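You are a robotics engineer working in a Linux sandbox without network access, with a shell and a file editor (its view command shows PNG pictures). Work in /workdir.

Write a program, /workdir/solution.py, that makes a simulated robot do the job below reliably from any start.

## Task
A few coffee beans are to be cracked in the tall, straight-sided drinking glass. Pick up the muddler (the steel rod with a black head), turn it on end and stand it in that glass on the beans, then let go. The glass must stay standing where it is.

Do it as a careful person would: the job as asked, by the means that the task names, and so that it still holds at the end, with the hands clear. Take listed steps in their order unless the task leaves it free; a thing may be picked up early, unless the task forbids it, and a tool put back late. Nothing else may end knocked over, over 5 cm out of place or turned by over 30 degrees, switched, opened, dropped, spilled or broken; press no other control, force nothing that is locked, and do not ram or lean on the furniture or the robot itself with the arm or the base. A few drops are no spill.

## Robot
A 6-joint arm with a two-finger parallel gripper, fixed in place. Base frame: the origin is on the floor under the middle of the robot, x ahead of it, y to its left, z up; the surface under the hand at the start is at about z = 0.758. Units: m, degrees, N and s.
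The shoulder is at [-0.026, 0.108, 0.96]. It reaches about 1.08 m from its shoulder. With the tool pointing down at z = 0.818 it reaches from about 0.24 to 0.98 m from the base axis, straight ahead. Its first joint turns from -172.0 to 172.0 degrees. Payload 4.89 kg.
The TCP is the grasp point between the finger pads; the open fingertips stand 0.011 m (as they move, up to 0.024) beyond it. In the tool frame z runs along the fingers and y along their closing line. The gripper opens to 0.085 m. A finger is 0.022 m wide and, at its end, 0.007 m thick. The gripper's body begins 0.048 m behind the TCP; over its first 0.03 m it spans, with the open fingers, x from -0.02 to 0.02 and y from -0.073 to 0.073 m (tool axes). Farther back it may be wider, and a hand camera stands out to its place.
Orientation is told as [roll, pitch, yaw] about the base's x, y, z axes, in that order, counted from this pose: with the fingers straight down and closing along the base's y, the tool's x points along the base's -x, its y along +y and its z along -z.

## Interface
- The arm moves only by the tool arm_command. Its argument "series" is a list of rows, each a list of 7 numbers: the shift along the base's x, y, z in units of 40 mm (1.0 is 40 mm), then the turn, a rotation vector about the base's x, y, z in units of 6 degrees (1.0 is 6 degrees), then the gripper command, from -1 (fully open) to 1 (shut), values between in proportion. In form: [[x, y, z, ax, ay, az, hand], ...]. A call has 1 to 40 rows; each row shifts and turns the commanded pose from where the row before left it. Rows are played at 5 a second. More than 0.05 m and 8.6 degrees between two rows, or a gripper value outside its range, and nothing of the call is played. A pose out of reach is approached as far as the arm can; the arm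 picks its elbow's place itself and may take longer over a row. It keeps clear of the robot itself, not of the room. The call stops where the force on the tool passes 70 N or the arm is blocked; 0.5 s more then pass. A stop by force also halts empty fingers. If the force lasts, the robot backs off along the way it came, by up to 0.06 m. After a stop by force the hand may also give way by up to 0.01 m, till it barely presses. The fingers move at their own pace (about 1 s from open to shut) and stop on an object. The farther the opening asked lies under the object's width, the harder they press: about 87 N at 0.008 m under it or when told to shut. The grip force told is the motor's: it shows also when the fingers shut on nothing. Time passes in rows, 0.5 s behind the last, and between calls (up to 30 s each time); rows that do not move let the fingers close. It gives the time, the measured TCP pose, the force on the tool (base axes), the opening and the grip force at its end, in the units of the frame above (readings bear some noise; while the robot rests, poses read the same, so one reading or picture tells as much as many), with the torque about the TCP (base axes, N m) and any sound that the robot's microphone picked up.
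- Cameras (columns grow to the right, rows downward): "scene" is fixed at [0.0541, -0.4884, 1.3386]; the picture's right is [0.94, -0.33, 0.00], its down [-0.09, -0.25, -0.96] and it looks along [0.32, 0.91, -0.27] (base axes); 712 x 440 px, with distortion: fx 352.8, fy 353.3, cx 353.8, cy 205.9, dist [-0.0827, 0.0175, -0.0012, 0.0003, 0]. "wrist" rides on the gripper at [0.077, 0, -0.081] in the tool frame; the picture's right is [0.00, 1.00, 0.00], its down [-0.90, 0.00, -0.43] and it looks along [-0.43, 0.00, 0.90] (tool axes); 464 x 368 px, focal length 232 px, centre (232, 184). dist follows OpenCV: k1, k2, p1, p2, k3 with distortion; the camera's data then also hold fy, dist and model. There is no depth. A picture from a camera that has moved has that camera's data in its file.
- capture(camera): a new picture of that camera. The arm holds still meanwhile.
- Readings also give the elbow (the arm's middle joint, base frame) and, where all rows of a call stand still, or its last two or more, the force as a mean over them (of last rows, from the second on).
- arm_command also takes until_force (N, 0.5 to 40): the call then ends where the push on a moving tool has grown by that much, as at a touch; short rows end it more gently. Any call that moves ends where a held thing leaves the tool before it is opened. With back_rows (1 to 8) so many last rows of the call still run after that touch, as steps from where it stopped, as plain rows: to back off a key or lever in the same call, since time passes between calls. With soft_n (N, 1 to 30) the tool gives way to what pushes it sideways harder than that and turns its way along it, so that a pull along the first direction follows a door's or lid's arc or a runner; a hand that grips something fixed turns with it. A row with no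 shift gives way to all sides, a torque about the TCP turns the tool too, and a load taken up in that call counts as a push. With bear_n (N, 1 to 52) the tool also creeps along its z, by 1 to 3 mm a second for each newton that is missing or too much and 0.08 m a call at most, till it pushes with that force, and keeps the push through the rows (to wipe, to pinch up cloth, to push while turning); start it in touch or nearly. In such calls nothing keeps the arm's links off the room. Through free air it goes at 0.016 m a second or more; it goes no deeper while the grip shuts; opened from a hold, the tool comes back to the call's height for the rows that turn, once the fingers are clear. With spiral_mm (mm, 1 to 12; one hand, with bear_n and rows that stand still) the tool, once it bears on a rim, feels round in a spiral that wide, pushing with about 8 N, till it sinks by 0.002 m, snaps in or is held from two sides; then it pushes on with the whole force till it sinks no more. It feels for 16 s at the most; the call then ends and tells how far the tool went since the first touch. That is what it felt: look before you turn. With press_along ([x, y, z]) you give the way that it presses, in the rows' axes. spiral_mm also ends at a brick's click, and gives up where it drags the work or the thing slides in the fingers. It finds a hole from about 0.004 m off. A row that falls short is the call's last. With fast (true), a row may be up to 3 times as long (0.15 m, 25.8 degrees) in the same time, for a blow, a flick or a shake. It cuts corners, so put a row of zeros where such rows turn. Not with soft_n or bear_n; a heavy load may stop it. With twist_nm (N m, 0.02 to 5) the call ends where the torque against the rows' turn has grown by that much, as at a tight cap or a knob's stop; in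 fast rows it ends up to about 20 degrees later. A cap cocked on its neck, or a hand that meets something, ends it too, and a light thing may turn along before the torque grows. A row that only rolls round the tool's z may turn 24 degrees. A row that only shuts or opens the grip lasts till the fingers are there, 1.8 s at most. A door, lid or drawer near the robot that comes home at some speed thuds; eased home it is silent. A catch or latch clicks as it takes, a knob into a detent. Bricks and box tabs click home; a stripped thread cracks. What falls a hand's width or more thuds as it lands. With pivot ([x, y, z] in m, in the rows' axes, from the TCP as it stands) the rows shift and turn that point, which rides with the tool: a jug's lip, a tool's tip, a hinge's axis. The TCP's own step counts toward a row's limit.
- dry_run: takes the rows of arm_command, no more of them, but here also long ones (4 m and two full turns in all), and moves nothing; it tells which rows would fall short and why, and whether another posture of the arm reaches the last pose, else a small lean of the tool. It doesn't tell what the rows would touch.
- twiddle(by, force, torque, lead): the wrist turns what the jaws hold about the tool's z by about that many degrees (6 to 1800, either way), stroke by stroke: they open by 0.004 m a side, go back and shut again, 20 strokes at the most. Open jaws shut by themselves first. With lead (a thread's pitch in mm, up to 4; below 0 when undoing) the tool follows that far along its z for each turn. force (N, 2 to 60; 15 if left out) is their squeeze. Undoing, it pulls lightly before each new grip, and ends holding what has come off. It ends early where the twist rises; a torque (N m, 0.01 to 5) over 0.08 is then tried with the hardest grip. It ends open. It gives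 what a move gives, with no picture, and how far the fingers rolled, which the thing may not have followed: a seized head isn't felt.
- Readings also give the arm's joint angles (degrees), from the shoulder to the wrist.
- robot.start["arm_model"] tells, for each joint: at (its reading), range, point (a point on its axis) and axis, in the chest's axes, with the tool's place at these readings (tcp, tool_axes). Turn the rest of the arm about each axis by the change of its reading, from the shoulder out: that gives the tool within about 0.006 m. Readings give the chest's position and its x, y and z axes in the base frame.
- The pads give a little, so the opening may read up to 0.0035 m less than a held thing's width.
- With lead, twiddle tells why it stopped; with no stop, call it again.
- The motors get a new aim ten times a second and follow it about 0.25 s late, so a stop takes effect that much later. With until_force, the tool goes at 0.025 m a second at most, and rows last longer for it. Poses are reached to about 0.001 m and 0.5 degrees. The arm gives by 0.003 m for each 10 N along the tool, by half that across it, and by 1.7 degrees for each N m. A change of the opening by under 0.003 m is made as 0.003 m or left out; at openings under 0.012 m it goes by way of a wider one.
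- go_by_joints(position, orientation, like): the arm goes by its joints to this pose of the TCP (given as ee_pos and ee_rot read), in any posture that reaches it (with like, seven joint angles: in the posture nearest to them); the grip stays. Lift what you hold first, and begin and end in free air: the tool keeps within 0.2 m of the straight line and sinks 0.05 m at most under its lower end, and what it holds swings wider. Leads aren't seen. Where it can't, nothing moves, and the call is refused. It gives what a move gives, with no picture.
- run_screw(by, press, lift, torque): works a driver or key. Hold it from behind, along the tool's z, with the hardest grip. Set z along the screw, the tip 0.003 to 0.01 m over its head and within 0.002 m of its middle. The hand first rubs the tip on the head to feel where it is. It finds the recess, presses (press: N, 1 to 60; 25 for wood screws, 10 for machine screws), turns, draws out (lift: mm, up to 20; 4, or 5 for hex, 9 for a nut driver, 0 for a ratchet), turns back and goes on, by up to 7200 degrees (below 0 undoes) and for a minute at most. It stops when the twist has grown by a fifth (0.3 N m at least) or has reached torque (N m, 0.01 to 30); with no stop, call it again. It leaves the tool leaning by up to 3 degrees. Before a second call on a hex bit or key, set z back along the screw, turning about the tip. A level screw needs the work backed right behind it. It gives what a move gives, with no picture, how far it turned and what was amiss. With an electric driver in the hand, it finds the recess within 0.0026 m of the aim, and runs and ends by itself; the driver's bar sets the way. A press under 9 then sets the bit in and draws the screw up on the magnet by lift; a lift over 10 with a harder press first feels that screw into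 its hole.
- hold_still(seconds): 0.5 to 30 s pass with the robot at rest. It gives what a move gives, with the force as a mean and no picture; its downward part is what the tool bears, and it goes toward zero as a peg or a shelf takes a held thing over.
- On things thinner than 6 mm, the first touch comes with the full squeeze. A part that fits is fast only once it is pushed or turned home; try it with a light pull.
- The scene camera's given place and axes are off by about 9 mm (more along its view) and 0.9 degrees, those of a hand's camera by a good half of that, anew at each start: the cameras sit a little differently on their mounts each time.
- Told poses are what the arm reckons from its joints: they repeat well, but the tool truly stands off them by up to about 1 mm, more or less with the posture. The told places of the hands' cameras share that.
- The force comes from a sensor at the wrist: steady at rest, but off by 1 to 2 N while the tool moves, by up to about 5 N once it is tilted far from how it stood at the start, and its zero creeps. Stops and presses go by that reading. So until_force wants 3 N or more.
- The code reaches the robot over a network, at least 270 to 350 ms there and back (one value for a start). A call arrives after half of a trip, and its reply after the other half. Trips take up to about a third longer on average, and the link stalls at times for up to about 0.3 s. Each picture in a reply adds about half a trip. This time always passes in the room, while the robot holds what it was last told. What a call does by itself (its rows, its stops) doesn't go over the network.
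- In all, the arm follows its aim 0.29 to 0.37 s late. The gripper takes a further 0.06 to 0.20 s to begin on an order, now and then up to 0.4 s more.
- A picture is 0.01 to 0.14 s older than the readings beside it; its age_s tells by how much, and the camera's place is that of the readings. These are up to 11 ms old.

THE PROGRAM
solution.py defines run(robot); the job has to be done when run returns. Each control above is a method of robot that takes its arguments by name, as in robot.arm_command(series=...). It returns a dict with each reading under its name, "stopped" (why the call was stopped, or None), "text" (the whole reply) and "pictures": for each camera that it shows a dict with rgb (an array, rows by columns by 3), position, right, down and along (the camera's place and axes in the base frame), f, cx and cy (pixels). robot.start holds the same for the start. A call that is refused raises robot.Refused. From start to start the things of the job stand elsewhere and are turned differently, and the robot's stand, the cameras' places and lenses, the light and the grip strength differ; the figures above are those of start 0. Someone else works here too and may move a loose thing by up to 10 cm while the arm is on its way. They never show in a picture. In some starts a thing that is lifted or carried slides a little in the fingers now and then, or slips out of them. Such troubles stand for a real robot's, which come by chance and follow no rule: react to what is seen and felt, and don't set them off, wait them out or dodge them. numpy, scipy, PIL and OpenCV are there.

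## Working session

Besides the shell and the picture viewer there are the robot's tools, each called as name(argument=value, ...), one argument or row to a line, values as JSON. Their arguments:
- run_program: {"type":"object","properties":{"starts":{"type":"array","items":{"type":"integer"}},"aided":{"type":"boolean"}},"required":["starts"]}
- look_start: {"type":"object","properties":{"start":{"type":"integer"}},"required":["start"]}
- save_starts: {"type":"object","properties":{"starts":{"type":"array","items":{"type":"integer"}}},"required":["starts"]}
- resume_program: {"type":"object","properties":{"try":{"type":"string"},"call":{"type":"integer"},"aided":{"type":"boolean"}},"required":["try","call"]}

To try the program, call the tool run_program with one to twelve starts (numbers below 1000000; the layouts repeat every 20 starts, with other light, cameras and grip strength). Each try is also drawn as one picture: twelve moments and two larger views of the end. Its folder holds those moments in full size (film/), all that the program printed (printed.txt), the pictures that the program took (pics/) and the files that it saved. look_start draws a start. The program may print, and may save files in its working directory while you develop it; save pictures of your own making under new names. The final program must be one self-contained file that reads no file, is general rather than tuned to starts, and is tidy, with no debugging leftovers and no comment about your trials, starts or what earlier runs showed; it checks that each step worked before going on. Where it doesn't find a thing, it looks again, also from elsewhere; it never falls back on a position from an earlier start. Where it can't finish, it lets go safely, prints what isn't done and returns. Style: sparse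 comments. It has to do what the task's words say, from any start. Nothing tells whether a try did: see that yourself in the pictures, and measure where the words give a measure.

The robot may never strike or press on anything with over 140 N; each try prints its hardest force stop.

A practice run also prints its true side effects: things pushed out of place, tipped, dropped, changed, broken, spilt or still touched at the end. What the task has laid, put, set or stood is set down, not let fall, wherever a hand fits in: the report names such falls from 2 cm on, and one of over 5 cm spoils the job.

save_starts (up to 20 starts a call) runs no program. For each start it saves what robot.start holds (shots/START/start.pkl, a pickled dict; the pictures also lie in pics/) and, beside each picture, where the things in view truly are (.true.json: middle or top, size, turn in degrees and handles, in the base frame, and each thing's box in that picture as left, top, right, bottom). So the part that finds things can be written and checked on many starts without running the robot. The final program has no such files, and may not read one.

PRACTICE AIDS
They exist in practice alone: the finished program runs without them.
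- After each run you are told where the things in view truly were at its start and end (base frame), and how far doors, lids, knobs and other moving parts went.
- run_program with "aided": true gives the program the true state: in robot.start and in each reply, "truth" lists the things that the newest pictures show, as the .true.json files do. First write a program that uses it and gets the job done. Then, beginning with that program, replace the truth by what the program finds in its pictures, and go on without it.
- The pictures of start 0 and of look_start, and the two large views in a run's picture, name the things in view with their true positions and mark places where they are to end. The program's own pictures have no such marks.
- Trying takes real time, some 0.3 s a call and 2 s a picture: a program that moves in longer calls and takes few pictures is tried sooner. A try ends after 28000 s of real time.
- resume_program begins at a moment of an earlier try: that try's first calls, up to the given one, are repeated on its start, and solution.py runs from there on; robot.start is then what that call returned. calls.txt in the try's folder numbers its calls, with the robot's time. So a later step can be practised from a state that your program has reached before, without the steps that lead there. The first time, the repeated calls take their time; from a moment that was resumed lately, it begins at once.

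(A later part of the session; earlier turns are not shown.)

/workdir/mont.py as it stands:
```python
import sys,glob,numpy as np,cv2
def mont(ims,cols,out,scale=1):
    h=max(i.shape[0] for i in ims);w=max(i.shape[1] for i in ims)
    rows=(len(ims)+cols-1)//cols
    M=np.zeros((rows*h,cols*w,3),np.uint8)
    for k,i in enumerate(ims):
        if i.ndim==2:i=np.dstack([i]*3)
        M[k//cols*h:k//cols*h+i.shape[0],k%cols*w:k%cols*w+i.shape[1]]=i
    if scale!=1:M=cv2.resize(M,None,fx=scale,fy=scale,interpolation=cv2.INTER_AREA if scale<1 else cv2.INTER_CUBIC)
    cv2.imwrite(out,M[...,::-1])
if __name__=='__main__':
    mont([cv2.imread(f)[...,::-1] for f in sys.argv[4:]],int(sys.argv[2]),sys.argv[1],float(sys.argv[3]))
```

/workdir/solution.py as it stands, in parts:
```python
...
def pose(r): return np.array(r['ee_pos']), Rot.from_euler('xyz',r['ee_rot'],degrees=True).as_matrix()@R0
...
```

```bash
cd /workdir; cp solution.py aided0.py; mkdir -p parts; cat > parts/a_geom.py <<'EOF'
"""Stand the muddler, head down, in the tall glass.

The muddler is lifted out from between its neighbours and laid on bare table. There it is taken
again at a slant by its steel end, so that the fingers stay above the rim and the hand camera sees
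both the head and the glass. It is then turned on end, lowered until it touches, and let go.
"""
import cv2
import numpy as np
from scipy import ndimage
from scipy.optimize import least_squares, minimize
from scipy.spatial.transform import Rotation

UP = np.array([0.0, 0.0, 1.0])
TOOL_DOWN = np.diag([-1.0, 1.0, -1.0])
OPEN = 0.085
NOMINAL_TABLE = 0.758

ROD_LENGTH, ROD_RADIUS, HEAD_LENGTH = 0.21, 0.0125, 0.03
GLASS_HEIGHT, GLASS_RADIUS, GLASS_FLOOR = 0.15, 0.0305, 0.014
CUP_HEIGHT, CUP_RADIUS = 0.098, 0.044


class Trouble(Exception):
    """A step did not work out."""


def heading(degrees):
    return np.array([np.cos(np.radians(degrees)), np.sin(np.radians(degrees)), 0.0])


def bearing(vector):
    return float(np.degrees(np.arctan2(vector[1], vector[0])))


def wrap(degrees):
    return (degrees + 180.0) % 360.0 - 180.0


def unit(vector):
    return vector / np.linalg.norm(vector, axis=-1, keepdims=True)


def at_height(point, z):
    return np.array([point[0], point[1], z])


def flat_distance(a, b):
    return float(np.hypot(a[0] - b[0], a[1] - b[1]))


def tool_axes(yaw, pitch=0.0, roll=0.0):
    return Rotation.from_euler("xyz", [roll, pitch, yaw], degrees=True).as_matrix() @ TOOL_DOWN


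EOF
cat > parts/b_view.py <<'EOF'
# ---------------------------------------------------------------- pictures

class View:
    """A picture of the hand camera with its pose."""

    def __init__(self, picture, opening, mount=np.zeros(6)):
        self.rgb = np.asarray(picture["rgb"]).astype(np.float32)
        self.told_position = np.array(picture["position"], float)
        self.told_axes = np.column_stack([picture[k] for k in ("right", "down", "along")])
        self.f = float(picture["f"])
        self.centre = np.array([picture["cx"], picture["cy"]], float) - 0.5
        self.free = self._beside_fingers(opening)
        self.remount(mount)

    def _beside_fingers(self, opening):
        rows, cols = np.indices(self.rgb.shape[:2])
        x, y = np.abs(cols - self.centre[0]) / self.f, (rows - self.centre[1]) / self.f
        tip = 0.105 + 9.0 * opening ** 2
        inner = opening * (3.6 + 3.0 * np.clip(y - 0.35, 0, 1)) - 0.04
        outer = opening * 4.0 + 0.14 + 1.7 * (y - tip)
        return ~((y > tip) & (x > inner) & (x < outer))

    def remount(self, mount):
        """Apply the mount's error: a turn and a shift in the camera's own axes."""
        self.axes = self.told_axes @ Rotation.from_rotvec(mount[:3]).as_matrix()
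        self.position = self.told_position + self.told_axes @ mount[3:6]

    def project(self, points):
        local = (points - self.position) @ self.axes
        return self.centre + self.f * local[..., :2] / np.maximum(local[..., 2:], 1e-3)

    def rays(self, pixels):
        flat = (pixels - self.centre) / self.f
        return np.concatenate([flat, np.ones_like(flat[..., :1])], -1) @ self.axes.T

    def on_plane(self, pixels, z):
        rays = self.rays(pixels)
        return self.position + rays * (z - self.position[2]) / np.minimum(rays[..., 2:], -1e-3)

    def sample(self, points):
        """Colours at a 2-D array of points, and which of the points are in sight."""
        pixels = np.clip(self.project(points), -1e4, 1e4).astype(np.float32)
        colours = cv2.remap(self.rgb, pixels, None, cv2.INTER_LINEAR,
                            borderMode=cv2.BORDER_REPLICATE)
        seen = cv2.remap(self.free.astype(np.uint8), pixels, None, cv2.INTER_NEAREST)
        return colours, seen > 0


class Grid:
    """A level raster in the base frame; rows run along x and columns along y."""

    def __init__(self, low, high, step):
        self.low, self.step = np.array(low[:2], float), step
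        self.xy = np.stack(np.meshgrid(np.arange(low[0], high[0], step),
                                       np.arange(low[1], high[1], step), indexing="ij"), -1)
        self.shape = self.xy.shape[:2]

    @classmethod
    def around(cls, point, reach, step):
        return cls(point[:2] - reach, point[:2] + reach, step)

    def points(self, z):
        return np.dstack([self.xy, np.full(self.shape, z)])

    def read(self, values, points):
        cells = (points[..., :2] - self.low) / self.step
        return ndimage.map_coordinates(values, np.moveaxis(cells, -1, 0), order=1)


WORKSPACE = Grid((0.0, -0.55), (1.15, 0.9), 0.002)


def blur(image, sigma):
    return cv2.GaussianBlur(image, (0, 0), sigma)


def shrink(mask, cells):
    return cv2.erode(mask.astype(np.uint8), np.ones((2 * cells + 1,) * 2, np.uint8)) > 0


def log_grey(colours):
    return np.log(colours.mean(-1) + 12.0)


def match_surface(views, z):
    """Pixel pairs between the views, found by matching patches of their top-down images."""
    points, half, slack = WORKSPACE.points(z), 12, 12
    layers = []
    for view in views:
        colours, seen = view.sample(points)
        grey = log_grey(colours)
        near = np.linalg.norm(points - view.position, axis=-1) < 0.7
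        layers.append((blur(grey, 0.8) - blur(grey, 5), shrink(seen & near, half + 4)))
    pairs, reach = [], half + slack
    for i, (first, first_seen) in enumerate(layers):
        for j, (second, second_seen) in enumerate(layers[:i]):
            found = []
            for r in range(reach, WORKSPACE.shape[0] - reach - 1, 12):
                for c in range(reach, WORKSPACE.shape[1] - reach - 1, 12):
                    if not (first_seen[r, c] and second_seen[r, c]):
                        continue
                    fit = cv2.matchTemplate(
                        second[r - reach:r + reach + 1, c - reach:c + reach + 1],
                        first[r - half:r + half + 1, c - half:c + half + 1], cv2.TM_CCOEFF_NORMED)
                    peak = subcell_peak(fit)
                    if peak is not None and fit.max() > 0.6:
                        shift = at_height((peak - slack) * WORKSPACE.step, 0.0)
                        found.append((points[r, c], points[r, c] + shift))
            if found:
                a, b = np.array(found).transpose(1, 0, 2)
                pairs.append((views[i], views[i].project(a), views[j], views[j].project(b)))
    return pairs


def subcell_peak(values):
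    r, c = np.unravel_index(values.argmax(), values.shape)
    if not (0 < r < values.shape[0] - 1 and 0 < c < values.shape[1] - 1):
        return None
    v = values[r - 1:r + 2, c - 1:c + 2].astype(float)
    slope = np.array([v[2, 1] - v[0, 1], v[1, 2] - v[1, 0]]) / 2
    mixed = (v[2, 2] + v[0, 0] - v[0, 2] - v[2, 0]) / 4
    bend = np.array([[v[2, 1] + v[0, 1] - 2 * v[1, 1], mixed],
                     [mixed, v[1, 2] + v[1, 0] - 2 * v[1, 1]]])
    if np.linalg.eigvalsh(bend)[1] > -0.005:
        return None
    return np.array([r, c]) - np.clip(np.linalg.solve(bend, slope), -1, 1)


def calibrate(views):
    """The camera mount's error, the table's height, and points found to lie on the table."""
    spread = np.array([0.008] * 3 + [0.003, 0.003, 0.005, 0.05])
    fit = np.zeros(7)

    def spots(scaled):
        for view in views:
            view.remount(scaled * spread)
        z = NOMINAL_TABLE + scaled[6] * spread[6]
        return (np.vstack([a.on_plane(pa, z) for a, pa, _, _ in pairs]),
                np.vstack([b.on_plane(pb, z) for _, _, b, pb in pairs]))

    def misfit(scaled, noise):
        a, b = spots(scaled)
        gaps = (a - b)[:, :2] / noise
        size = np.sum(gaps ** 2, 1, keepdims=True) + 1e-12
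        return np.concatenate([(gaps * np.sqrt(np.log1p(size) / size)).ravel(), scaled])

    for _ in range(2):
        pairs = match_surface(views, NOMINAL_TABLE + fit[6] * spread[6])
        if not pairs:
            return None
        for noise in (0.004, 0.001):
            fit = least_squares(misfit, fit, args=(noise,), max_nfev=30).x
        a, b = spots(fit)
    level = a[np.linalg.norm(a - b, axis=1) < 0.002]
    if len(level) < 40:
        return None
    return (fit * spread)[:6], NOMINAL_TABLE + fit[6] * spread[6], level


EOF
cat > dev.py <<'EOF'
import pickle,glob,time,sys,numpy as np
from mont import mont
def load_parts(g):
    for f in sorted(glob.glob('/workdir/parts/[a-y]_*.py')): exec(compile(open(f).read(),f,'exec'),g)
def things(r):
    tr=r['truth']; tr=tr['things'] if isinstance(tr,dict) else tr
    return {x['name']:x for x in tr}
def logs(pat='runs/00[34]*'):
    for d in sorted(glob.glob(pat)):
        yield d[5:],pickle.load(open(d+'/log.pkl','rb'))
np.set_printoptions(precision=3,suppress=True,linewidth=200)
EOF
cat > t1.py <<'EOF'
from dev import *
load_parts(globals())
ims=[];C={}
for n,L in logs():
    V=[View(r['pictures']['wrist'],s['gripper_width']) for t,r,s in L if t in('start','survey')]
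    z0=things(L[0][1])['serving glass']['top'][2]-0.014
    t=time.time();m,z,lv=calibrate(V);C[n]=(m,z,lv)
    print(n,np.degrees(m[:3]),m[3:]*1000,round((z-z0)*1000,1),len(lv),round(time.time()-t,2))
    P=WORKSPACE.points(z);S=[v.sample(P) for v in V]
    M=(sum(c*s[...,None] for c,s in S)/np.maximum(1,sum(s*1 for c,s in S))[...,None]).astype(np.uint8)
    for p in lv: cv2.circle(M,tuple(int(x) for x in ((p[:2]-WORKSPACE.low)/.002)[::-1]),1,(0,255,0),-1)
    ims.append(M[::-1,::-1])
pickle.dump(C,open('cal.pkl','wb'))
mont(ims[:12],4,'v/a.png',.6)
EOF
python3 t1.py
```

```text
003_start1 [ 0.401  0.263 -0.532] [-0.009  0.306  3.143] -1.0 637 0.93
004_start0 [0.198 0.273 0.156] [-7.72   0.922 -2.103] 1.8 741 0.91
004_start10 [0.136 0.407 0.17 ] [-5.031  1.781 -3.054] 0.5 815 0.92
004_start11 [ 0.079 -0.153  0.169] [-3.131 -1.676  0.708] -0.3 927 0.95
004_start12 [ 0.127 -0.037  0.532] [-1.725 -1.874  1.828] 2.6 519 0.94
004_start2 [ 0.382 -0.205 -0.088] [ 9.387  1.188 -4.198] -1.2 859 0.95
004_start3 [-0.1   -0.362 -0.276] [ 0.002 -1.775 -2.565] -0.7 817 0.92
004_start4 [-0.041  0.278 -0.124] [ 0.454 -6.699  0.939] -3.0 561 0.79
004_start5 [ 0.148 -0.817 -0.188] [ 0.238 -1.94   9.151] -1.7 822 1.05
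004_start6 [0.448 0.216 0.185] [-0.494  1.309  4.594] 0.1 982 1.06
004_start7 [ 0.061 -0.184 -0.368] [-3.967  1.28   4.892] 1.2 984 1.1
004_start8 [ 0.014 -0.27  -0.107] [-1.633 -1.176  3.33 ] 2.7 744 0.97
004_start9 [ 0.019 -0.061 -0.415] [-1.758  3.189 -2.979] 2.7 1037 1.09
```

View /workdir/v/a.png

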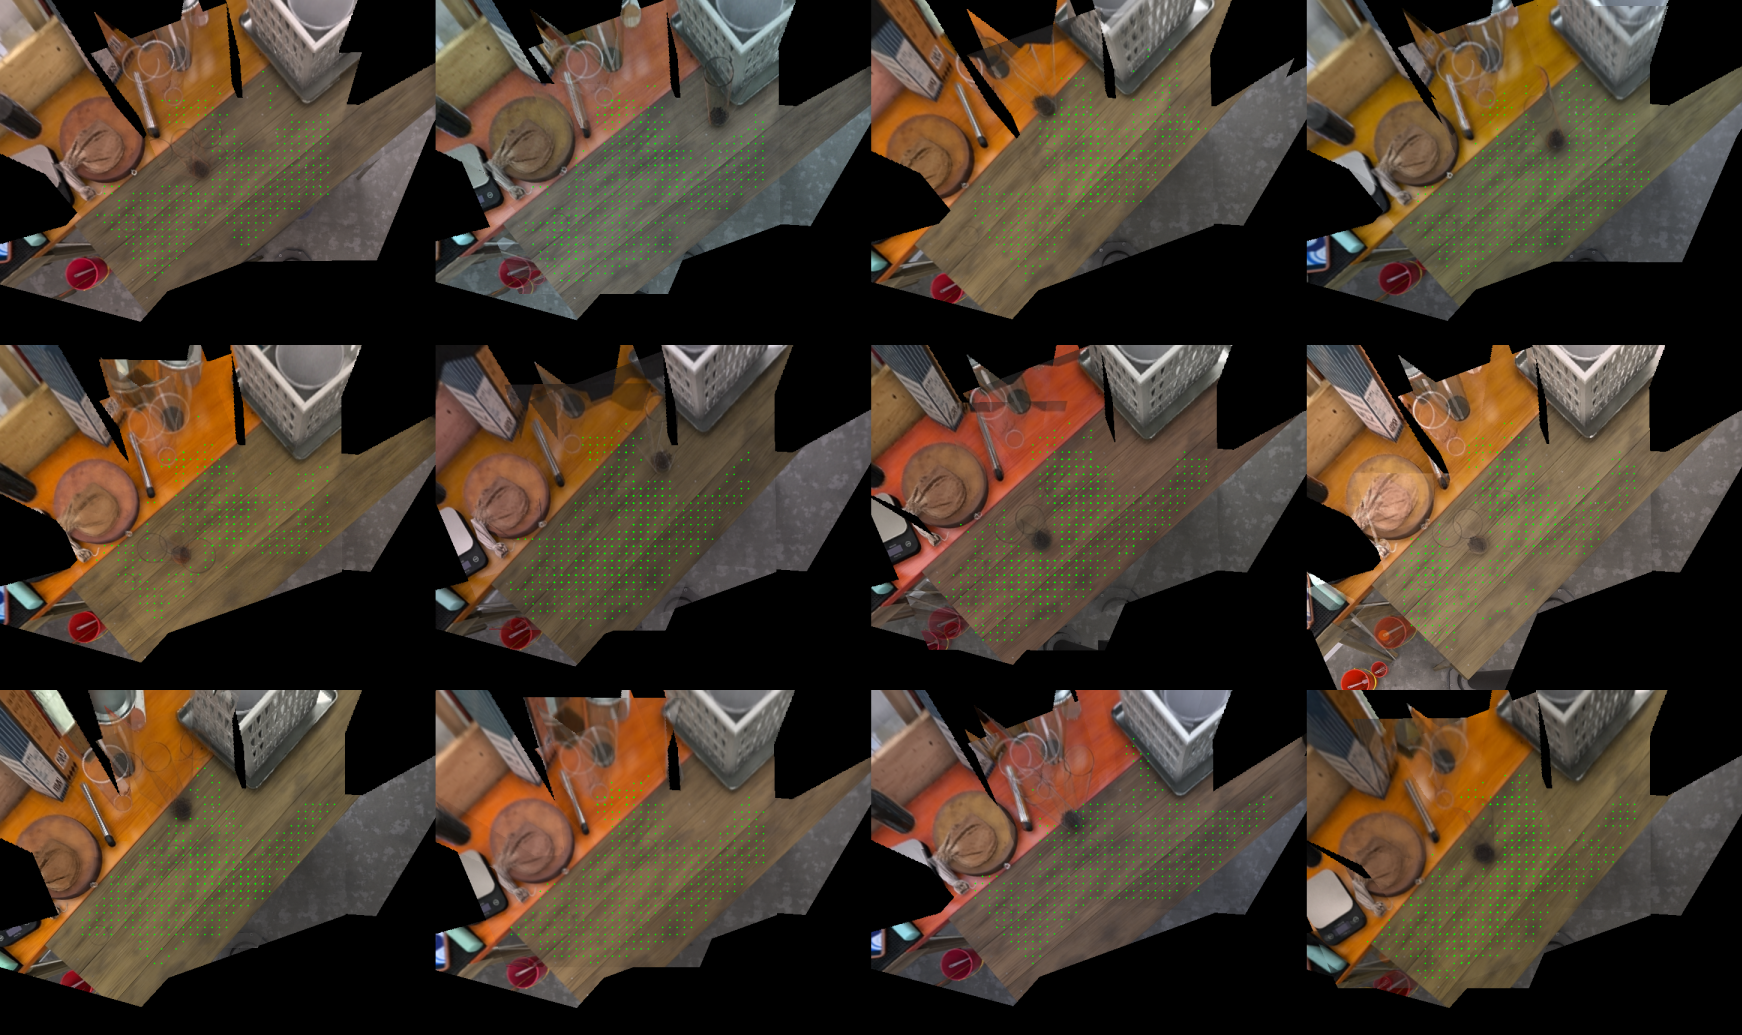

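```bash
cd /workdir; python3 - <<'EOF'
import re
s=open('parts/b_view.py').read()
a=s.index('    def __init__(self, picture'); b=s.index('    def project')
s=s[:a]+'''    def __init__(self, picture, reading, mount=np.zeros(6)):
        self.rgb = np.asarray(picture["rgb"]).astype(np.float32)
        self.told_position = np.array(picture["position"], float)
        self.told_axes = np.column_stack([picture[k] for k in ("right", "down", "along")])
        self.f = float(picture["f"])
        self.centre = np.array([picture["cx"], picture["cy"]], float) - 0.5
        self.tcp, self.tool = tool_pose(reading)
        self.opening = reading["gripper_width"]
        self.remount(mount)
        self.mask_fingers()

    def remount(self, mount):
        """Apply the mount's error: a turn and a shift in the camera's own axes."""
        self.axes = self.told_axes @ Rotation.from_rotvec(mount[:3]).as_matrix()
        self.position = self.told_position + self.told_axes @ mount[3:6]

    def mask_fingers(self):
        half, tip = self.opening / 2, fingertip(self.opening)
        outline = np.array([[0.011, half, tip], [0.011, half + 0.008, tip],
                            [0.014, half + 0.022, tip - 0.035], [0.014, half + 0.04, tip - 0.045],
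                            [0.02, 0.073, -0.05], [0.02, min(half, 0.012), -0.065],
                            [0.014, half - 0.002, tip - 0.045]])
        outline = np.vstack([outline, outline * [-1, 1, 1]])
        hidden = np.zeros(self.rgb.shape[:2], np.uint8)
        for side in (-1, 1):
            pixels = self.project(self.tcp + (outline * [1, side, 1]) @ self.tool.T)
            for part in ([0, 1, 2, 6], [2, 3, 4, 5, 6]):
                corners = pixels[part + [k + 7 for k in part]].astype(np.int32)
                cv2.fillConvexPoly(hidden, cv2.convexHull(corners), 1)
        self.free = shrink(hidden == 0, 5)

'''+s[b:]
s=s.replace('''        a, b = spots(fit)
''','''        a, b = spots(fit)
        for view in views:
            view.mask_fingers()
''').replace("[0.003, 0.003, 0.005, 0.05]","[0.004, 0.004, 0.005, 0.05]")
open('parts/b_view.py','w').write(s)
open('parts/a_geom.py','a').write('''def tool_pose(reading):
    roll, pitch, yaw = reading["ee_rot"]
    return np.array(reading["ee_pos"], float), tool_axes(yaw, pitch, roll)


def fingertip(opening):
    """How far the fingertips stand beyond the TCP."""
    return float(np.interp(opening, [0.02, 0.042, 0.06, OPEN], [0.024, 0.022, 0.019, 0.011]))


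''')
EOF
cat > t2.py <<'EOF'
from dev import *
load_parts(globals())
C=pickle.load(open('cal.pkl','rb'))
ims=[];ms=[]
for n,L in logs():
    m,z,lv=C[n]; g=np.array(things(L[0][1])['serving glass']['top']); z0=g[2]-.014
    row=[]
    for t,r,s in L:
        if 'wrist' not in r['pictures']: continue
        v=View(r['pictures']['wrist'],s,m)
        if t=='start': print(v.tool.T@(v.told_position-v.tcp),end='')
        if t in('survey','glassL','over','end'):
            c,se=v.sample(Grid.around(g,.05,.0008).points(z0+.15)); c=c*(.4+.6*se[...,None]); row.append(c.astype(np.uint8)[:125,:125])
        if t=='glassL': row.append(cv2.resize(v.rgb[10:110,182:282],(125,125)).astype(np.uint8))
        if t in('mud_low','laid','glassL') and n=='004_start2': ms.append((v.rgb+80*~v.free[...,None]).clip(0,255).astype(np.uint8))
    ims.append(np.vstack(row))
A=np.hstack(ims);B=np.hstack(ms)
cv2.imwrite('v/a.png',np.vstack([A,np.pad(B,((0,0),(0,A.shape[1]-B.shape[1]),(0,0)))[170:]])[...,::-1])
EOF
python3 t2.py
```

```text
[ 0.077  0.001 -0.081][ 0.077  0.001 -0.081][ 0.077  0.001 -0.081][ 0.077  0.001 -0.081][ 0.077  0.001 -0.081][ 0.077  0.001 -0.081][ 0.077  0.001 -0.081][ 0.077  0.001 -0.081][ 0.077  0.001 -0.081][ 0.077  0.001 -0.082][ 0.077  0.001 -0.081][ 0.077  0.001 -0.081][ 0.077  0.001 -0.081]
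```

View /workdir/v/a.png

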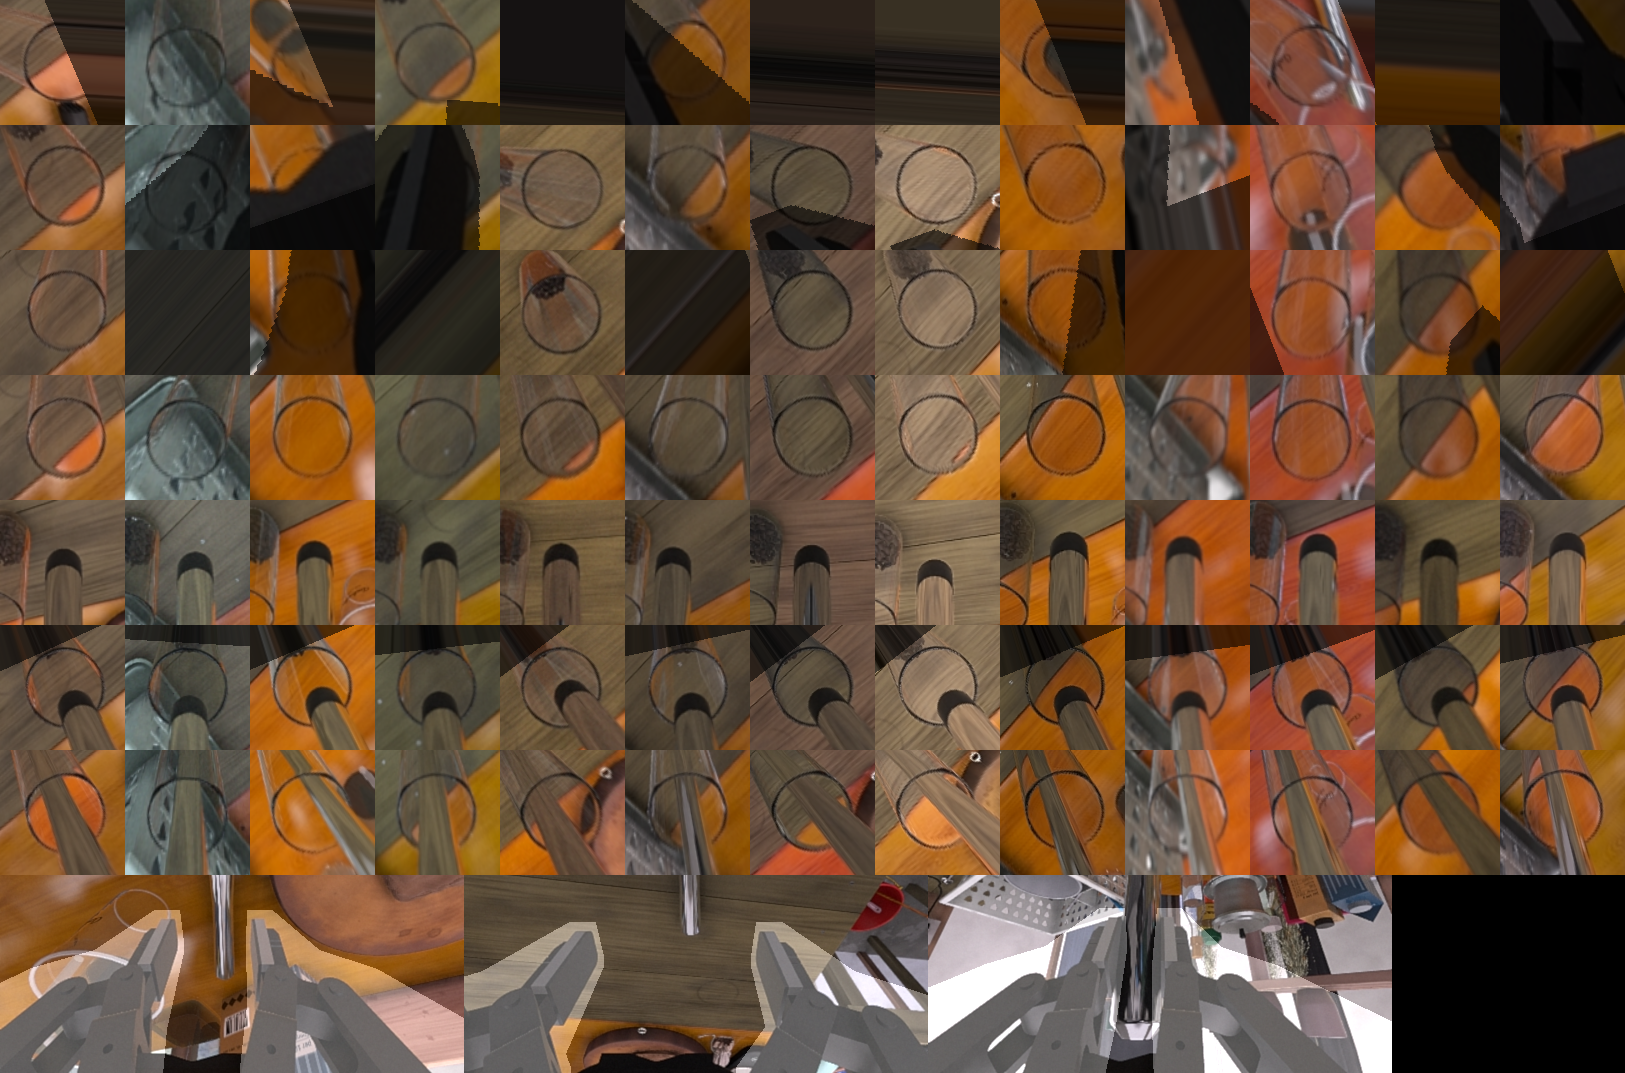

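```bash
cd /workdir; cat > t3.py <<'EOF'
from dev import *
load_parts(globals())
C=pickle.load(open('cal.pkl','rb'))
ims=[]
for n,L in logs():
    m,z,lv=C[n]; row=[];k=0
    for t,r,s in L:
        if 'wrist' not in r['pictures']: continue
        k+=t=='survey'
        if t in('mud_high','mud_low','laid','slant') or (t=='survey' and k==2):
            v=View(r['pictures']['wrist'],s,m); T=things(r)['steel muddler']; u=heading(T['yaw']+90); tip=np.array(T['centre'])-.105*u
            w=unit(np.cross(u,tip-v.position))
            P=tip+np.arange(-.03,.24,.001)[None,:,None]*u+np.arange(-.03,.0301,.001)[:,None,None]*w
            c=v.sample(P)[0].astype(np.uint8); c[:4,[30,60,240]]=255;c[[18,42],:6]=255; row.append(c)
    ims.append(np.hstack(row))
mont(ims,1,'v/a.png',1.2)
EOF
python3 t3.py
```

```text
(no output)
```

View /workdir/v/a.png

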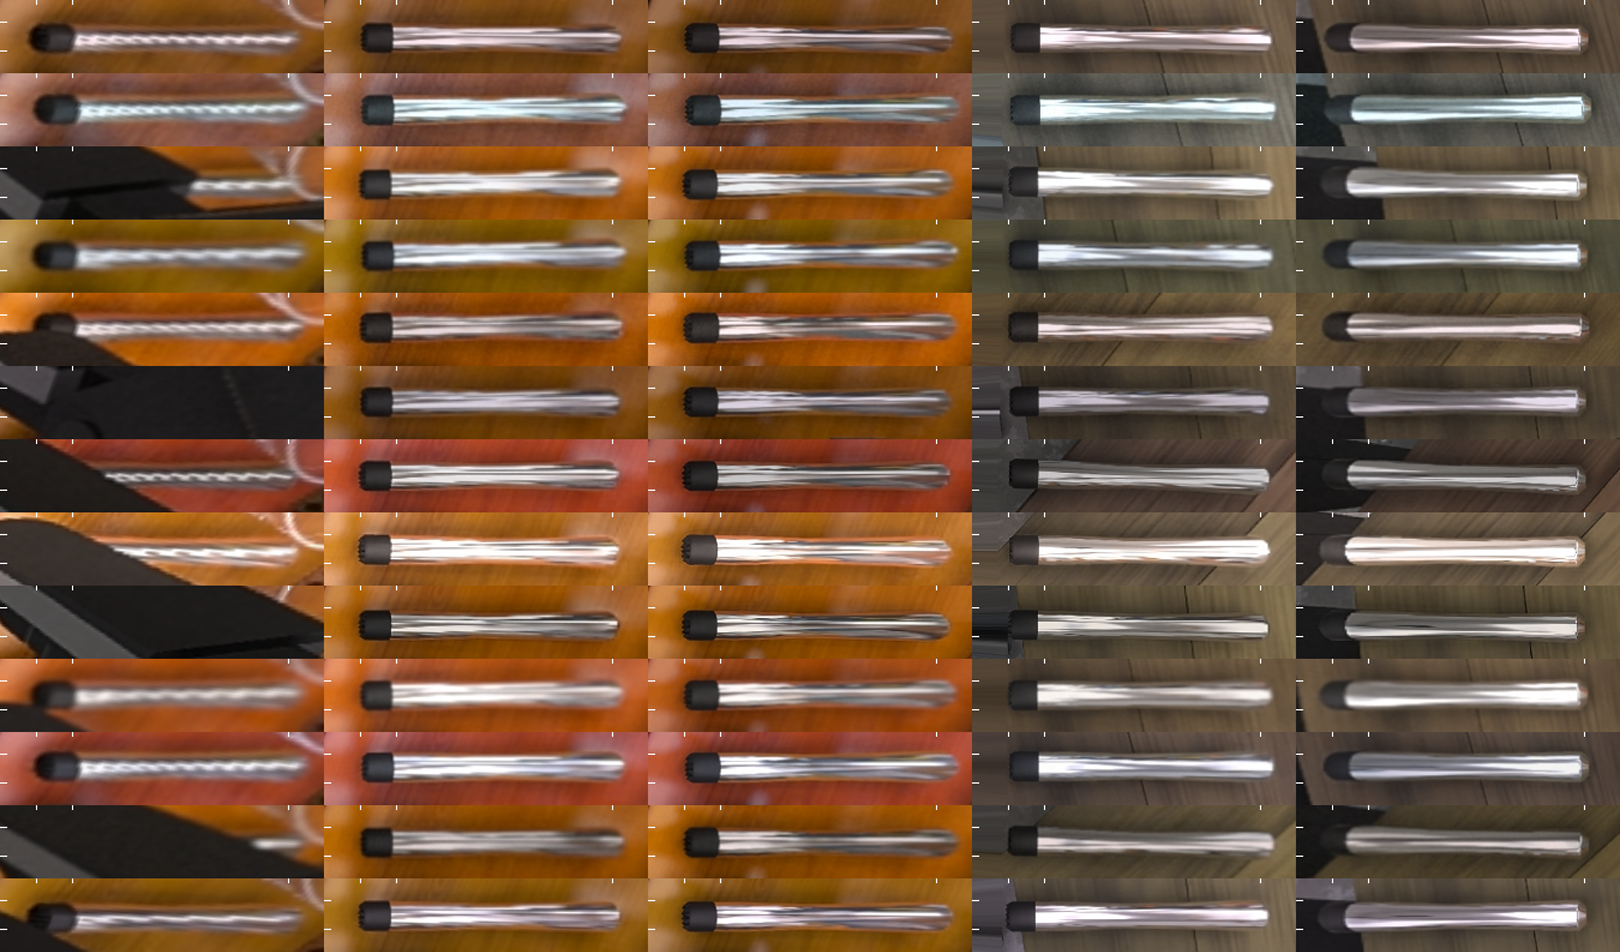

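```bash
cd /workdir; sed -i 's/^ROD_LENGTH, ROD_RADIUS, HEAD_LENGTH = .*/ROD_LENGTH, ROD_RADIUS, HEAD_LENGTH = 0.21, 0.0125, 0.026/' parts/a_geom.py
cat > parts/c_find.py <<'EOF'
# ---------------------------------------------------------------- finding things

class Rod:
    """The muddler: its middle, and its direction from the head to the steel end."""

    def __init__(self, middle, axis):
        self.middle, self.axis = middle, axis

    @classmethod
    def from_neck(cls, neck, axis):
        return cls(neck + (ROD_LENGTH / 2 - HEAD_LENGTH) * axis, axis)

    @property
    def head(self):
        return self.at(-ROD_LENGTH / 2)

    def at(self, distance):
        return self.middle + np.multiply.outer(distance, self.axis)

    def points(self):
        return self.at(np.linspace(-0.5, 0.5, 9) * ROD_LENGTH)

    def in_tool(self, tcp, tool):
        return Rod((self.middle - tcp) @ tool, self.axis @ tool)

    def in_base(self, tcp, tool):
        return Rod(tcp + tool @ self.middle, tool @ self.axis)


def bare_table(views, z, level):
    """For each workspace cell, how far inside the bare table top it lies (negative: outside)."""
    tints = []
    for view in views:
        colours, seen = view.sample(level[:, None] + 0.004 * circle(6))
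        mean, seen = np.log(colours.mean(1) + 5), seen.all(1)
        tints.append(np.ma.array(mean[:, 0] - mean[:, 2], mask=~seen))
    tint = np.ma.median(np.ma.array(tints), axis=0)
    wood = level[(np.abs(tint - np.ma.median(tint)) < 0.25).filled(False)]
    crowded = (np.linalg.norm(wood[:, None] - wood, axis=-1) < 0.055).sum(1) >= 6
    cells = np.round((wood[crowded, :2] - WORKSPACE.low) / WORKSPACE.step).astype(int)
    empty = np.ones(WORKSPACE.shape, bool)
    empty[cells[:, 0], cells[:, 1]] = False

    def depth(mask):
        return ndimage.distance_transform_edt(mask) * WORKSPACE.step

    bare = depth(depth(empty) < 0.13) > 0.11
    return depth(bare) - depth(~bare)


def circle(count):
    return np.array([heading(a) for a in np.arange(count) * 360.0 / count])


def shifted(image, offset, step):
    move = np.array([[1, 0, offset[1] / step], [0, 1, offset[0] / step]])
    return cv2.warpAffine(image, move, image.shape[::-1],
                          flags=cv2.INTER_LINEAR | cv2.WARP_INVERSE_MAP)


def rim_map(views, grid, z, radius, dark=True, width=0.003):
    """How well a thin level ring about each cell shows in the views, from -1 to 1."""
    total, count, spokes = np.zeros(grid.shape), np.zeros(grid.shape), circle(48)
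    for view in views:
        colours, seen = view.sample(grid.points(z))
        grey = blur(log_grey(colours), 0.0008 / grid.step) * (1 if dark else -1)
        seen = shrink(seen, 2).astype(np.float32)
        for spoke in spokes[:24]:
            one, other = (shifted(grey, s * width * spoke, grid.step) for s in (-1, 1))
            line = (one + other) / 2 - 0.25 * np.abs(one - other) - grey
            line = np.tanh(line / 0.06) * seen
            for side in (-1, 1):
                total += shifted(line, side * radius * spoke, grid.step)
                count += shifted(seen, side * radius * spoke, grid.step)
    return total / np.maximum(count + 0.1 * len(spokes), 0.8 * len(spokes))


def bean_map(views, grid, table):
    """How well a dark heap about each cell shows in the views, from -1 to 1."""
    total, count = np.zeros(grid.shape), np.zeros(grid.shape)
    for view in views:
        colours, seen = view.sample(grid.points(table + 0.02))
        grey = blur(log_grey(colours), 0.007 / grid.step)
        around = np.sort([shifted(grey, 0.045 * spoke, grid.step) for spoke in circle(8)], axis=0)
        seen = shrink(seen, int(0.015 / grid.step))
        total += np.tanh((around[1] - grey) / 0.25) * seen
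        count += seen
    return total / (count + 0.2)


def best_cell(grid, score, z):
    cell = np.unravel_index(score.argmax(), score.shape)
    return at_height(grid.xy[cell], z), cell


def find_rim(views, table, near, reach):
    """The glass's foot as told by its rim alone, and how clearly the rim shows."""
    grid = Grid.around(near, reach + 0.04, 0.001)
    rim = rim_map(views, grid, table + GLASS_HEIGHT, GLASS_RADIUS)
    rim[np.linalg.norm(grid.xy - near[:2], axis=-1) > reach] = -1
    foot, cell = best_cell(grid, rim, table)
    return foot, rim[cell]


def find_glass(views, table, near=None):
    """The foot of the glass: a rim of its size and height, with beans beneath."""
    grid = WORKSPACE if near is None else Grid.around(near, 0.19, 0.0015)
    beans = ndimage.maximum_filter(bean_map(views, grid, table), 5)
    score = rim_map(views, grid, table + GLASS_HEIGHT, GLASS_RADIUS) + 0.4 * beans
    foot, cell = best_cell(grid, score, table)
    foot, rim = find_rim(views, table, foot, 0.005)
    note("glass", foot, rim, beans[cell])
    return foot if rim > 0.3 and rim + 0.4 * beans[cell] > 0.55 else None


def find_cup(views, table, near):
    """The foot of the clear plastic cup, if it stands near."""
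    grid = Grid.around(near, 0.25, 0.002)
    rim = rim_map(views, grid, table + CUP_HEIGHT, CUP_RADIUS, dark=False, width=0.005)
    foot, cell = best_cell(grid, rim, table)
    note("cup", foot, rim[cell])
    return foot if rim[cell] > 0.4 else None


def guess_rod(view, grid, z):
    """The best match for a dark head on a pale shaft that lies level at height z."""
    colours, seen = view.sample(grid.points(z))
    colours = blur(colours, 0.0025 / grid.step)
    pale, bright = np.log(colours.min(-1) + 20), np.log(colours.max(-1) + 12)
    dark = (blur(bright, 0.018 / grid.step) - bright > 0.2) & seen
    heads = np.argwhere(dark[::2, ::2]) * 2
    if not len(heads):
        return -1.0, None
    axes = circle(180)[:, :2]
    across = axes @ [[0, 1], [-1, 0]]
    border = int(0.24 / grid.step)
    pale, bright, seen = (np.pad(a, border) for a in (pale, bright, seen))
    strides = np.array([pale.shape[1], 1])
    origins = ((heads + border) @ strides)[:, None]

    def read(image, along, aside=0.0):
        cells = np.round((along * axes + aside * across) / grid.step).astype(int)
        return image.ravel()[origins + cells @ strides]

    shaft = np.array([
        read(seen, s) * np.tanh((read(pale, s) - np.maximum(read(pale, s, 0.017),
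                                                           read(pale, s, -0.017))) / 0.35)
        for s in np.linspace(0.024, 0.18, 9)])
    head = np.maximum(read(bright, -0.004), read(bright, 0.005))
    beside = np.minimum(read(bright, 0, 0.02), read(bright, 0, -0.02))
    score = (0.5 * shaft.mean(0) + 0.1 * np.sort(shaft, axis=0)[1]
             + 0.15 * np.tanh((beside - head) / 0.4)
             + 0.15 * np.tanh((read(bright, 0.023) - head) / 0.7)
             + 0.1 * np.tanh((read(pale, 0.18) - read(pale, 0.222)) / 0.35))
    which, turn = np.unravel_index(score.argmax(), score.shape)
    axis = at_height(axes[turn], 0.0)
    neck = at_height(grid.xy[tuple(heads[which])], z) + HEAD_LENGTH / 2 * axis
    return float(score.max()), Rod.from_neck(neck, axis)


def refine_rod(view, rod):
    """Centre the rod on its straightened image, and its neck on the step from black to steel."""
    along, aside = np.arange(-0.03, 0.175, 0.001), np.linspace(-0.02, 0.02, 41)
    for _ in range(3):
        neck, left = rod.head + HEAD_LENGTH * rod.axis, np.cross(UP, rod.axis)
        colours, _ = view.sample(neck + along[:, None, None] * rod.axis + aside[:, None] * left)
        bands = [(-0.012, -colours[11:25].max(-1).mean(0), 2.0)]
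        bands += [(along[k + 10], np.log(colours[k:k + 20].min(-1).mean(0) + 20), 1.0)
                  for k in range(40, 200, 20)]
        offsets = []
        for _, profile, _ in bands:
            ground = max(profile[:6].mean(), profile[-6:].mean())
            body = np.clip((profile - ground) / (profile.max() - ground + 1e-6) - 0.15, 0, 0.3)
            offsets.append(body @ aside / (body.sum() + 1e-6))
        slope, offset = np.polyfit([b[0] for b in bands], offsets, 1, w=[b[2] for b in bands])
        neck, axis = neck + offset * left, unit(rod.axis + slope * left)
        sight = view.position - neck
        crest = neck + 0.9 * ROD_RADIUS * unit(sight - (sight @ axis) * axis)
        colours, _ = view.sample(crest + along[15:46, None, None] * axis + aside[14:27, None] * left)
        rise = ndimage.gaussian_filter1d(log_grey(colours.mean(1)), 1.5, order=1)
        rod = Rod.from_neck(neck + along[15 + rise.argmax()] * axis, axis)
    return rod


def find_lying_rod(views, table, near=None):
    grid = WORKSPACE if near is None else Grid.around(near, 0.3, 0.002)
    for height in (ROD_RADIUS, ROD_RADIUS + 0.025):
        guesses = [(*guess_rod(view, grid, table + height), view) for view in views]
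        score, rod, view = max(guesses, key=lambda guess: guess[0])
        note("rod", score, rod and rod.middle)
        if score > 0.68:
            return refine_rod(view, rod)
    return None


def find_held_rod(view, gripped):
    """The rod in the tool's frame after it may have slid or swung between the pads."""
    pinch = gripped.at(-gripped.middle[0] / gripped.axis[0])
    length = np.linalg.norm(gripped.head - pinch)
    angle = np.arctan2(-gripped.axis[0], -gripped.axis[2])
    eye = (view.position - view.tcp) @ view.tool
    grey = blur(np.sqrt(view.rgb.max(-1) + 4), 0.6)
    arc = np.radians(np.linspace(-84, 84, 15))[:, None]

    def place(trials):
        swing, slide, aside = trials.T
        axis = -np.stack([np.sin(angle + swing), 0 * swing, np.cos(angle + swing)], -1)
        head = pinch * [1, 0, 1] - (length + slide)[:, None] * axis + np.outer(aside, [0, 1, 0])
        return head, axis

    def contrast(trials):
        head, axis = (a[:, None] for a in place(trials))
        side = unit(np.cross(axis, eye - head))
        ring = ROD_RADIUS * (np.sin(arc) * side + np.cos(arc) * np.cross(side, axis))
        flanks = head + np.linspace(0.008, 0.022, 4)[:, None] * axis
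        edges = []
        for line, sign in ((head + 0.002 * axis + ring, 1), (head + HEAD_LENGTH * axis + ring, -1),
                           (flanks + ROD_RADIUS * side, 1), (flanks - ROD_RADIUS * side, -1)):
            pixels = view.project(view.tcp + line @ view.tool.T)
            outward = sign * unit(np.gradient(pixels, axis=1)) @ [[0, 1], [-1, 0]]
            outer, inner = (ndimage.map_coordinates(grey, (pixels + k * outward).T[::-1], order=1,
                                                    mode="nearest").T for k in (1.0, -1.0))
            edges.append(np.tanh((outer - inner) / 2.0))
        return np.hstack([edges[0], edges[1][:, 3:-3], edges[2], edges[3]]).mean(1)

    best = np.array([0.0, 0.012, 0.0])
    for spans, counts in (((0.35, 0.028, 0.006), (101, 9, 9)), ((0.04, 0.012, 0.0015), (41, 25, 7))):
        steps = [np.linspace(-s, s, n) for s, n in zip(spans, counts)]
        trials = best + np.stack(np.meshgrid(*steps), -1).reshape(-1, 3)
        seen = contrast(trials)
        unlikely = 0.25 * np.abs(trials[:, 0]) + 0.6 * np.abs(trials[:, 1])
        choice = (seen * (1 - unlikely)).argmax()
        best = trials[choice]
    note("held", np.degrees(best[0]), best[1:] * 1000, seen[choice])
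    if seen[choice] < 0.15:
        return None
    (head,), (axis,) = place(best[None])
    return Rod(head + ROD_LENGTH / 2 * axis, axis)


EOF
cat > t4.py <<'EOF'
from dev import *
load_parts(globals())
N={}
def note(k,*a): N[k]=a
C=pickle.load(open('cal.pkl','rb'))
for n,L in logs():
    m,z,lv=C[n]; g=np.array(things(L[0][1])['serving glass']['top']); o=[]; t0=time.time()
    V={}
    for t,r,s in L:
        if 'wrist' in r['pictures']:
            v=View(r['pictures']['wrist'],s,m); v.T=things(r); V.setdefault(t,[]).append(v)
    def ge(f): return '%.0f'%(1000*flat_distance(f,g))
    for t,near in(('survey',None),('glassL',g),('glassR',g)):
        find_glass(V[t],z,near); f,a,b=N['glass']; o.append(f'{ge(f)}/{a:.2f}/{b:.2f}')
    for t in('over','in','end'):
        f,a=find_rim(V[t],z,g,.02); o.append(f'{ge(f)}/{a:.2f}')
    o.append('null %.2f'%max(find_rim(V[t],z,g+d,.04)[1] for t in('over','in','end') for d in .1*circle(4)))
    find_cup(V['mud_high']+V['survey'],z,np.array(V['mud_high'][0].T['steel muddler']['centre'])); o.append('cup%.2f |'%N['cup'][1])
    for t in('survey','mud_high','mud_low','laid','slant'):
        T=V[t][-1].T['steel muddler']; c=np.array(T['centre']); u=heading(T['yaw']+90)
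        r=find_lying_rod(V[t],z,None if t=='survey' else c)
        o.append('%.2f'%N['rod'][0]+(' (%.0f %.0f %.0f)'%(1000*(r.middle-c)@u,1000*(r.middle-c)@np.cross(UP,u),wrap(bearing(r.axis)-bearing(u))) if r else ' -'))
    o.append('null %.2f'%max(guess_rod(v,WORKSPACE,z+.0125)[0] for t in('end','upright','glassR') for v in V[t]))
    print(n[9:],*o,round(time.time()-t0))
EOF
python3 t4.py; cat > t5.py <<'EOF'
from dev import *
load_parts(globals())
N={}
def note(k,*a): N[k]=a
C=pickle.load(open('cal.pkl','rb'))
for n,L in logs():
    m,z,lv=C[n]; o=[]; t0=time.time()
    for t,r,s in L:
        if t in('grip2','upright','glassL','over','in'):
            v=View(r['pictures']['wrist'],s,m); T=things(r)['steel muddler']; c=np.array(T['centre'])
            if t=='grip2': G=Rod(c,heading(T['yaw']+90)).in_tool(v.tcp,v.tool)
            h=find_held_rod(v,G)
            if h is None: o.append('none %.2f'%N['held'][2]);continue
            e=1000*(h.middle-(c-v.tcp)@v.tool); o.append('%5.1f° %.2f e(%3.0f %3.0f %2.0f)'%(N['held'][0],N['held'][2],-e@G.axis,e@np.cross(G.axis,[0,1,0]),e[1]))
    print('%2s'%n[9:],*o,round(time.time()-t0,1),sep=' | ')
EOF
python3 t5.py
```

```text
1 2/0.68/0.88 2/0.84/0.79 2/0.73/0.80 2/0.67 2/0.74 3/0.47 null 0.16 cup0.65 | 0.96 (-4 5 2) 0.98 (-1 2 0) 0.98 (-1 2 1) 0.93 (-1 2 1) 0.94 (-1 1 1) null 0.57 2
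0 1/0.67/0.79 1/0.57/0.77 1/0.82/0.80 1/0.68 1/0.72 1/0.48 null 0.13 cup0.61 | 0.94 (-1 1 1) 0.94 (-1 -0 -0) 0.94 (-0 1 0) 0.88 (-1 -0 1) 0.80 (32 -1 179) null 0.64 2
10 519/0.45/0.72 1/0.78/0.75 1/0.60/0.79 2/0.67 2/0.75 1/0.40 null 0.60 cup0.64 | 0.97 (-3 2 0) 0.97 (-3 1 -0) 0.98 (-2 1 0) 0.93 (-2 1 1) 0.71 (-10 6 -8) null 0.80 2
11 2/0.87/0.89 1/0.75/0.78 2/0.81/0.81 1/0.61 1/0.70 1/0.61 null 0.11 cup0.58 | 0.96 (-2 0 0) 0.98 (-1 -1 -1) 0.98 (-0 -1 -0) 0.92 (-2 -0 0) 0.94 (-3 -2 1) null 0.68 2
12 2/0.78/0.77 4/0.89/0.81 4/0.67/0.78 2/0.77 3/0.67 4/0.56 null 0.14 cup0.62 | 0.74 (14 -1 -179) 0.98 (-2 -2 -0) 0.98 (-3 -2 -0) 0.95 (-2 -2 0) 0.96 (-0 -2 0) null 0.78 2
2 1/0.58/0.86 1/0.39/0.71 1/0.85/0.76 0/0.63 1/0.62 0/0.50 null 0.10 cup0.70 | 0.96 (-3 1 0) 0.98 (-2 -0 0) 0.98 (-2 -0 0) 0.96 (-2 -1 0) 0.74 (10 2 -8) null 0.76 2
3 2/0.80/0.87 1/0.66/0.79 1/0.72/0.81 1/0.69 1/0.69 1/0.67 null 0.12 cup0.50 | 0.97 (-4 2 1) 0.97 (-3 -0 -0) 0.98 (-2 1 0) 0.94 (-2 0 1) 0.89 (27 2 -178) null 0.77 2
4 2/0.71/0.80 2/0.78/0.78 1/0.62/0.80 1/0.61 1/0.64 1/0.34 null 0.15 cup0.45 | 0.95 (-2 3 1) 0.95 (-3 2 1) 0.95 (-3 2 1) 0.90 (-1 1 2) 0.76 (-23 -2 7) null 0.81 2
5 4/0.59/0.90 2/0.79/0.77 2/0.81/0.80 2/0.65 2/0.73 2/0.65 null 0.16 cup0.50 | 0.97 (-2 6 1) 0.98 (-3 3 0) 0.99 (-3 3 1) 0.94 (-2 4 1) 0.73 (4 7 -8) null 0.74 2
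6 242/0.34/0.10 1/0.64/0.68 1/0.60/0.69 0/0.48 0/0.44 1/0.55 null 0.18 cup0.69 | 0.93 (-4 1 -1) 0.98 (-2 -1 -1) 0.98 (-2 -1 -0) 0.94 (-3 -0 0) 0.94 (-4 -1 1) null 0.81 2
7 3/0.55/0.81 1/0.79/0.70 1/0.78/0.64 1/0.64 1/0.60 1/0.55 null 0.18 cup0.58 | 0.96 (-1 -0 1) 0.96 (-1 -1 -0) 0.97 (-0 -0 0) 0.90 (-2 -2 1) 0.93 (1 -2 1) null 0.61 2
8 2/0.78/0.89 4/0.83/0.80 3/0.81/0.81 3/0.63 3/0.73 3/0.65 null 0.16 cup0.49 | 0.98 (-4 2 1) 0.97 (-2 1 0) 0.99 (-3 1 0) 0.95 (-2 1 1) 0.88 (25 -0 -180) null 0.63 2
9 534/0.41/0.72 6/0.58/0.76 6/0.89/0.79 5/0.68 5/0.75 6/0.55 null 0.15 cup0.57 | 0.95 (-5 2 0) 0.97 (-4 1 0) 0.97 (-3 2 1) 0.95 (-5 1 0) 0.76 (22 -1 176) null 0.69 2
 1 |   2.5° 0.35 e(-10   2  1) |  -3.9° 0.78 e(  5  -2  1) |  -4.0° 0.76 e(  6  -2  2) |  -3.6° 0.73 e(  6  -2  1) |  -3.9° 0.75 e(  9  -3  2) | 0.5
 0 |   6.6° 0.28 e(-21   4  0) |  -4.1° 0.74 e(  7  -3  0) |  -3.7° 0.69 e(  5  -2  1) |  -4.0° 0.53 e(  7  -2  1) |  -4.5° 0.55 e( 10  -3  1) | 0.5
10 |  -5.7° 0.31 e(-12  -5 -7) |  -2.3° 0.77 e( 11  -3 -0) |  -1.9° 0.83 e( 11  -3  0) |  -2.8° 0.79 e( 15  -4  1) |  -2.4° 0.81 e( 13  -3  1) | 0.4
11 |  -2.8° 0.54 e( 12  -3 -2) |  -2.8° 0.74 e( 12  -4 -1) |  -2.6° 0.68 e( 10  -3 -2) |  -3.1° 0.64 e( 14  -4 -2) |  -2.7° 0.67 e( 11  -3 -1) | 0.5
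12 |  -2.0° 0.60 e(  9  -2 -2) |  -5.8° 0.78 e(  7  -1 -0) |  -3.5° 0.74 e(  9  -3 -1) |  -3.4° 0.72 e( 10  -3 -1) |  -2.0° 0.63 e(  4  -1 -1) | 0.5
 2 |   4.1° 0.35 e(-14   3  1) |  -2.3° 0.76 e(  9  -3 -1) |  -3.1° 0.73 e( 10  -3 -1) |  -3.2° 0.72 e( 11  -3 -1) |  -2.9° 0.75 e(  8  -3 -1) | 0.5
 3 |  -7.5° 0.24 e( 38 -13 -0) |  -1.7° 0.78 e(  7  -3 -0) |  -2.0° 0.80 e(  9  -3 -0) |  -2.1° 0.72 e(  9  -3 -0) |  -2.2° 0.74 e( 10  -3 -0) | 0.5
 4 |  -5.7° 0.33 e( 27  -8  3) |  -4.5° 0.73 e(  7  -2  2) |  -4.3° 0.75 e(  7  -2  2) |  -3.7° 0.78 e(  6  -2  1) |  -3.8° 0.82 e(  7  -2  1) | 0.5
 5 |   4.8° 0.37 e(-15   4  3) |  -1.8° 0.81 e(  9  -3  4) |  -1.6° 0.83 e(  9  -2  4) |  -1.7° 0.77 e( 10  -2  3) |  -1.9° 0.77 e( 10  -2  3) | 0.5
 6 |   0.4° 0.31 e(  2   0 -1) |  -2.2° 0.71 e( 12  -2 -1) |  -1.9° 0.77 e(  9  -2 -0) |  -3.3° 0.68 e( 15  -4 -1) |  -2.1° 0.71 e(  9  -3 -1) | 0.4
 7 |  -3.3° 0.45 e( 13  -4 -2) |  -2.3° 0.74 e(  6  -2 -1) |  -2.2° 0.83 e(  8  -3 -1) |  -2.6° 0.78 e( 10  -3 -1) |  -2.2° 0.80 e(  8  -3 -0) | 0.5
 8 |  -7.4° 0.23 e( 27 -11 -6) |  -2.3° 0.73 e( 13  -3  1) |  -2.1° 0.71 e( 11  -3  0) |  -2.5° 0.70 e( 13  -3  0) |  -2.1° 0.61 e( 10  -3  1) | 0.4
 9 |   6.1° 0.38 e(-16   5  2) |  -1.3° 0.74 e(  9  -1  2) |  -1.6° 0.70 e( 10  -1  1) |  -1.8° 0.76 e( 10  -2  2) |  -1.5° 0.70 e( 10  -1  2) | 0.4
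```

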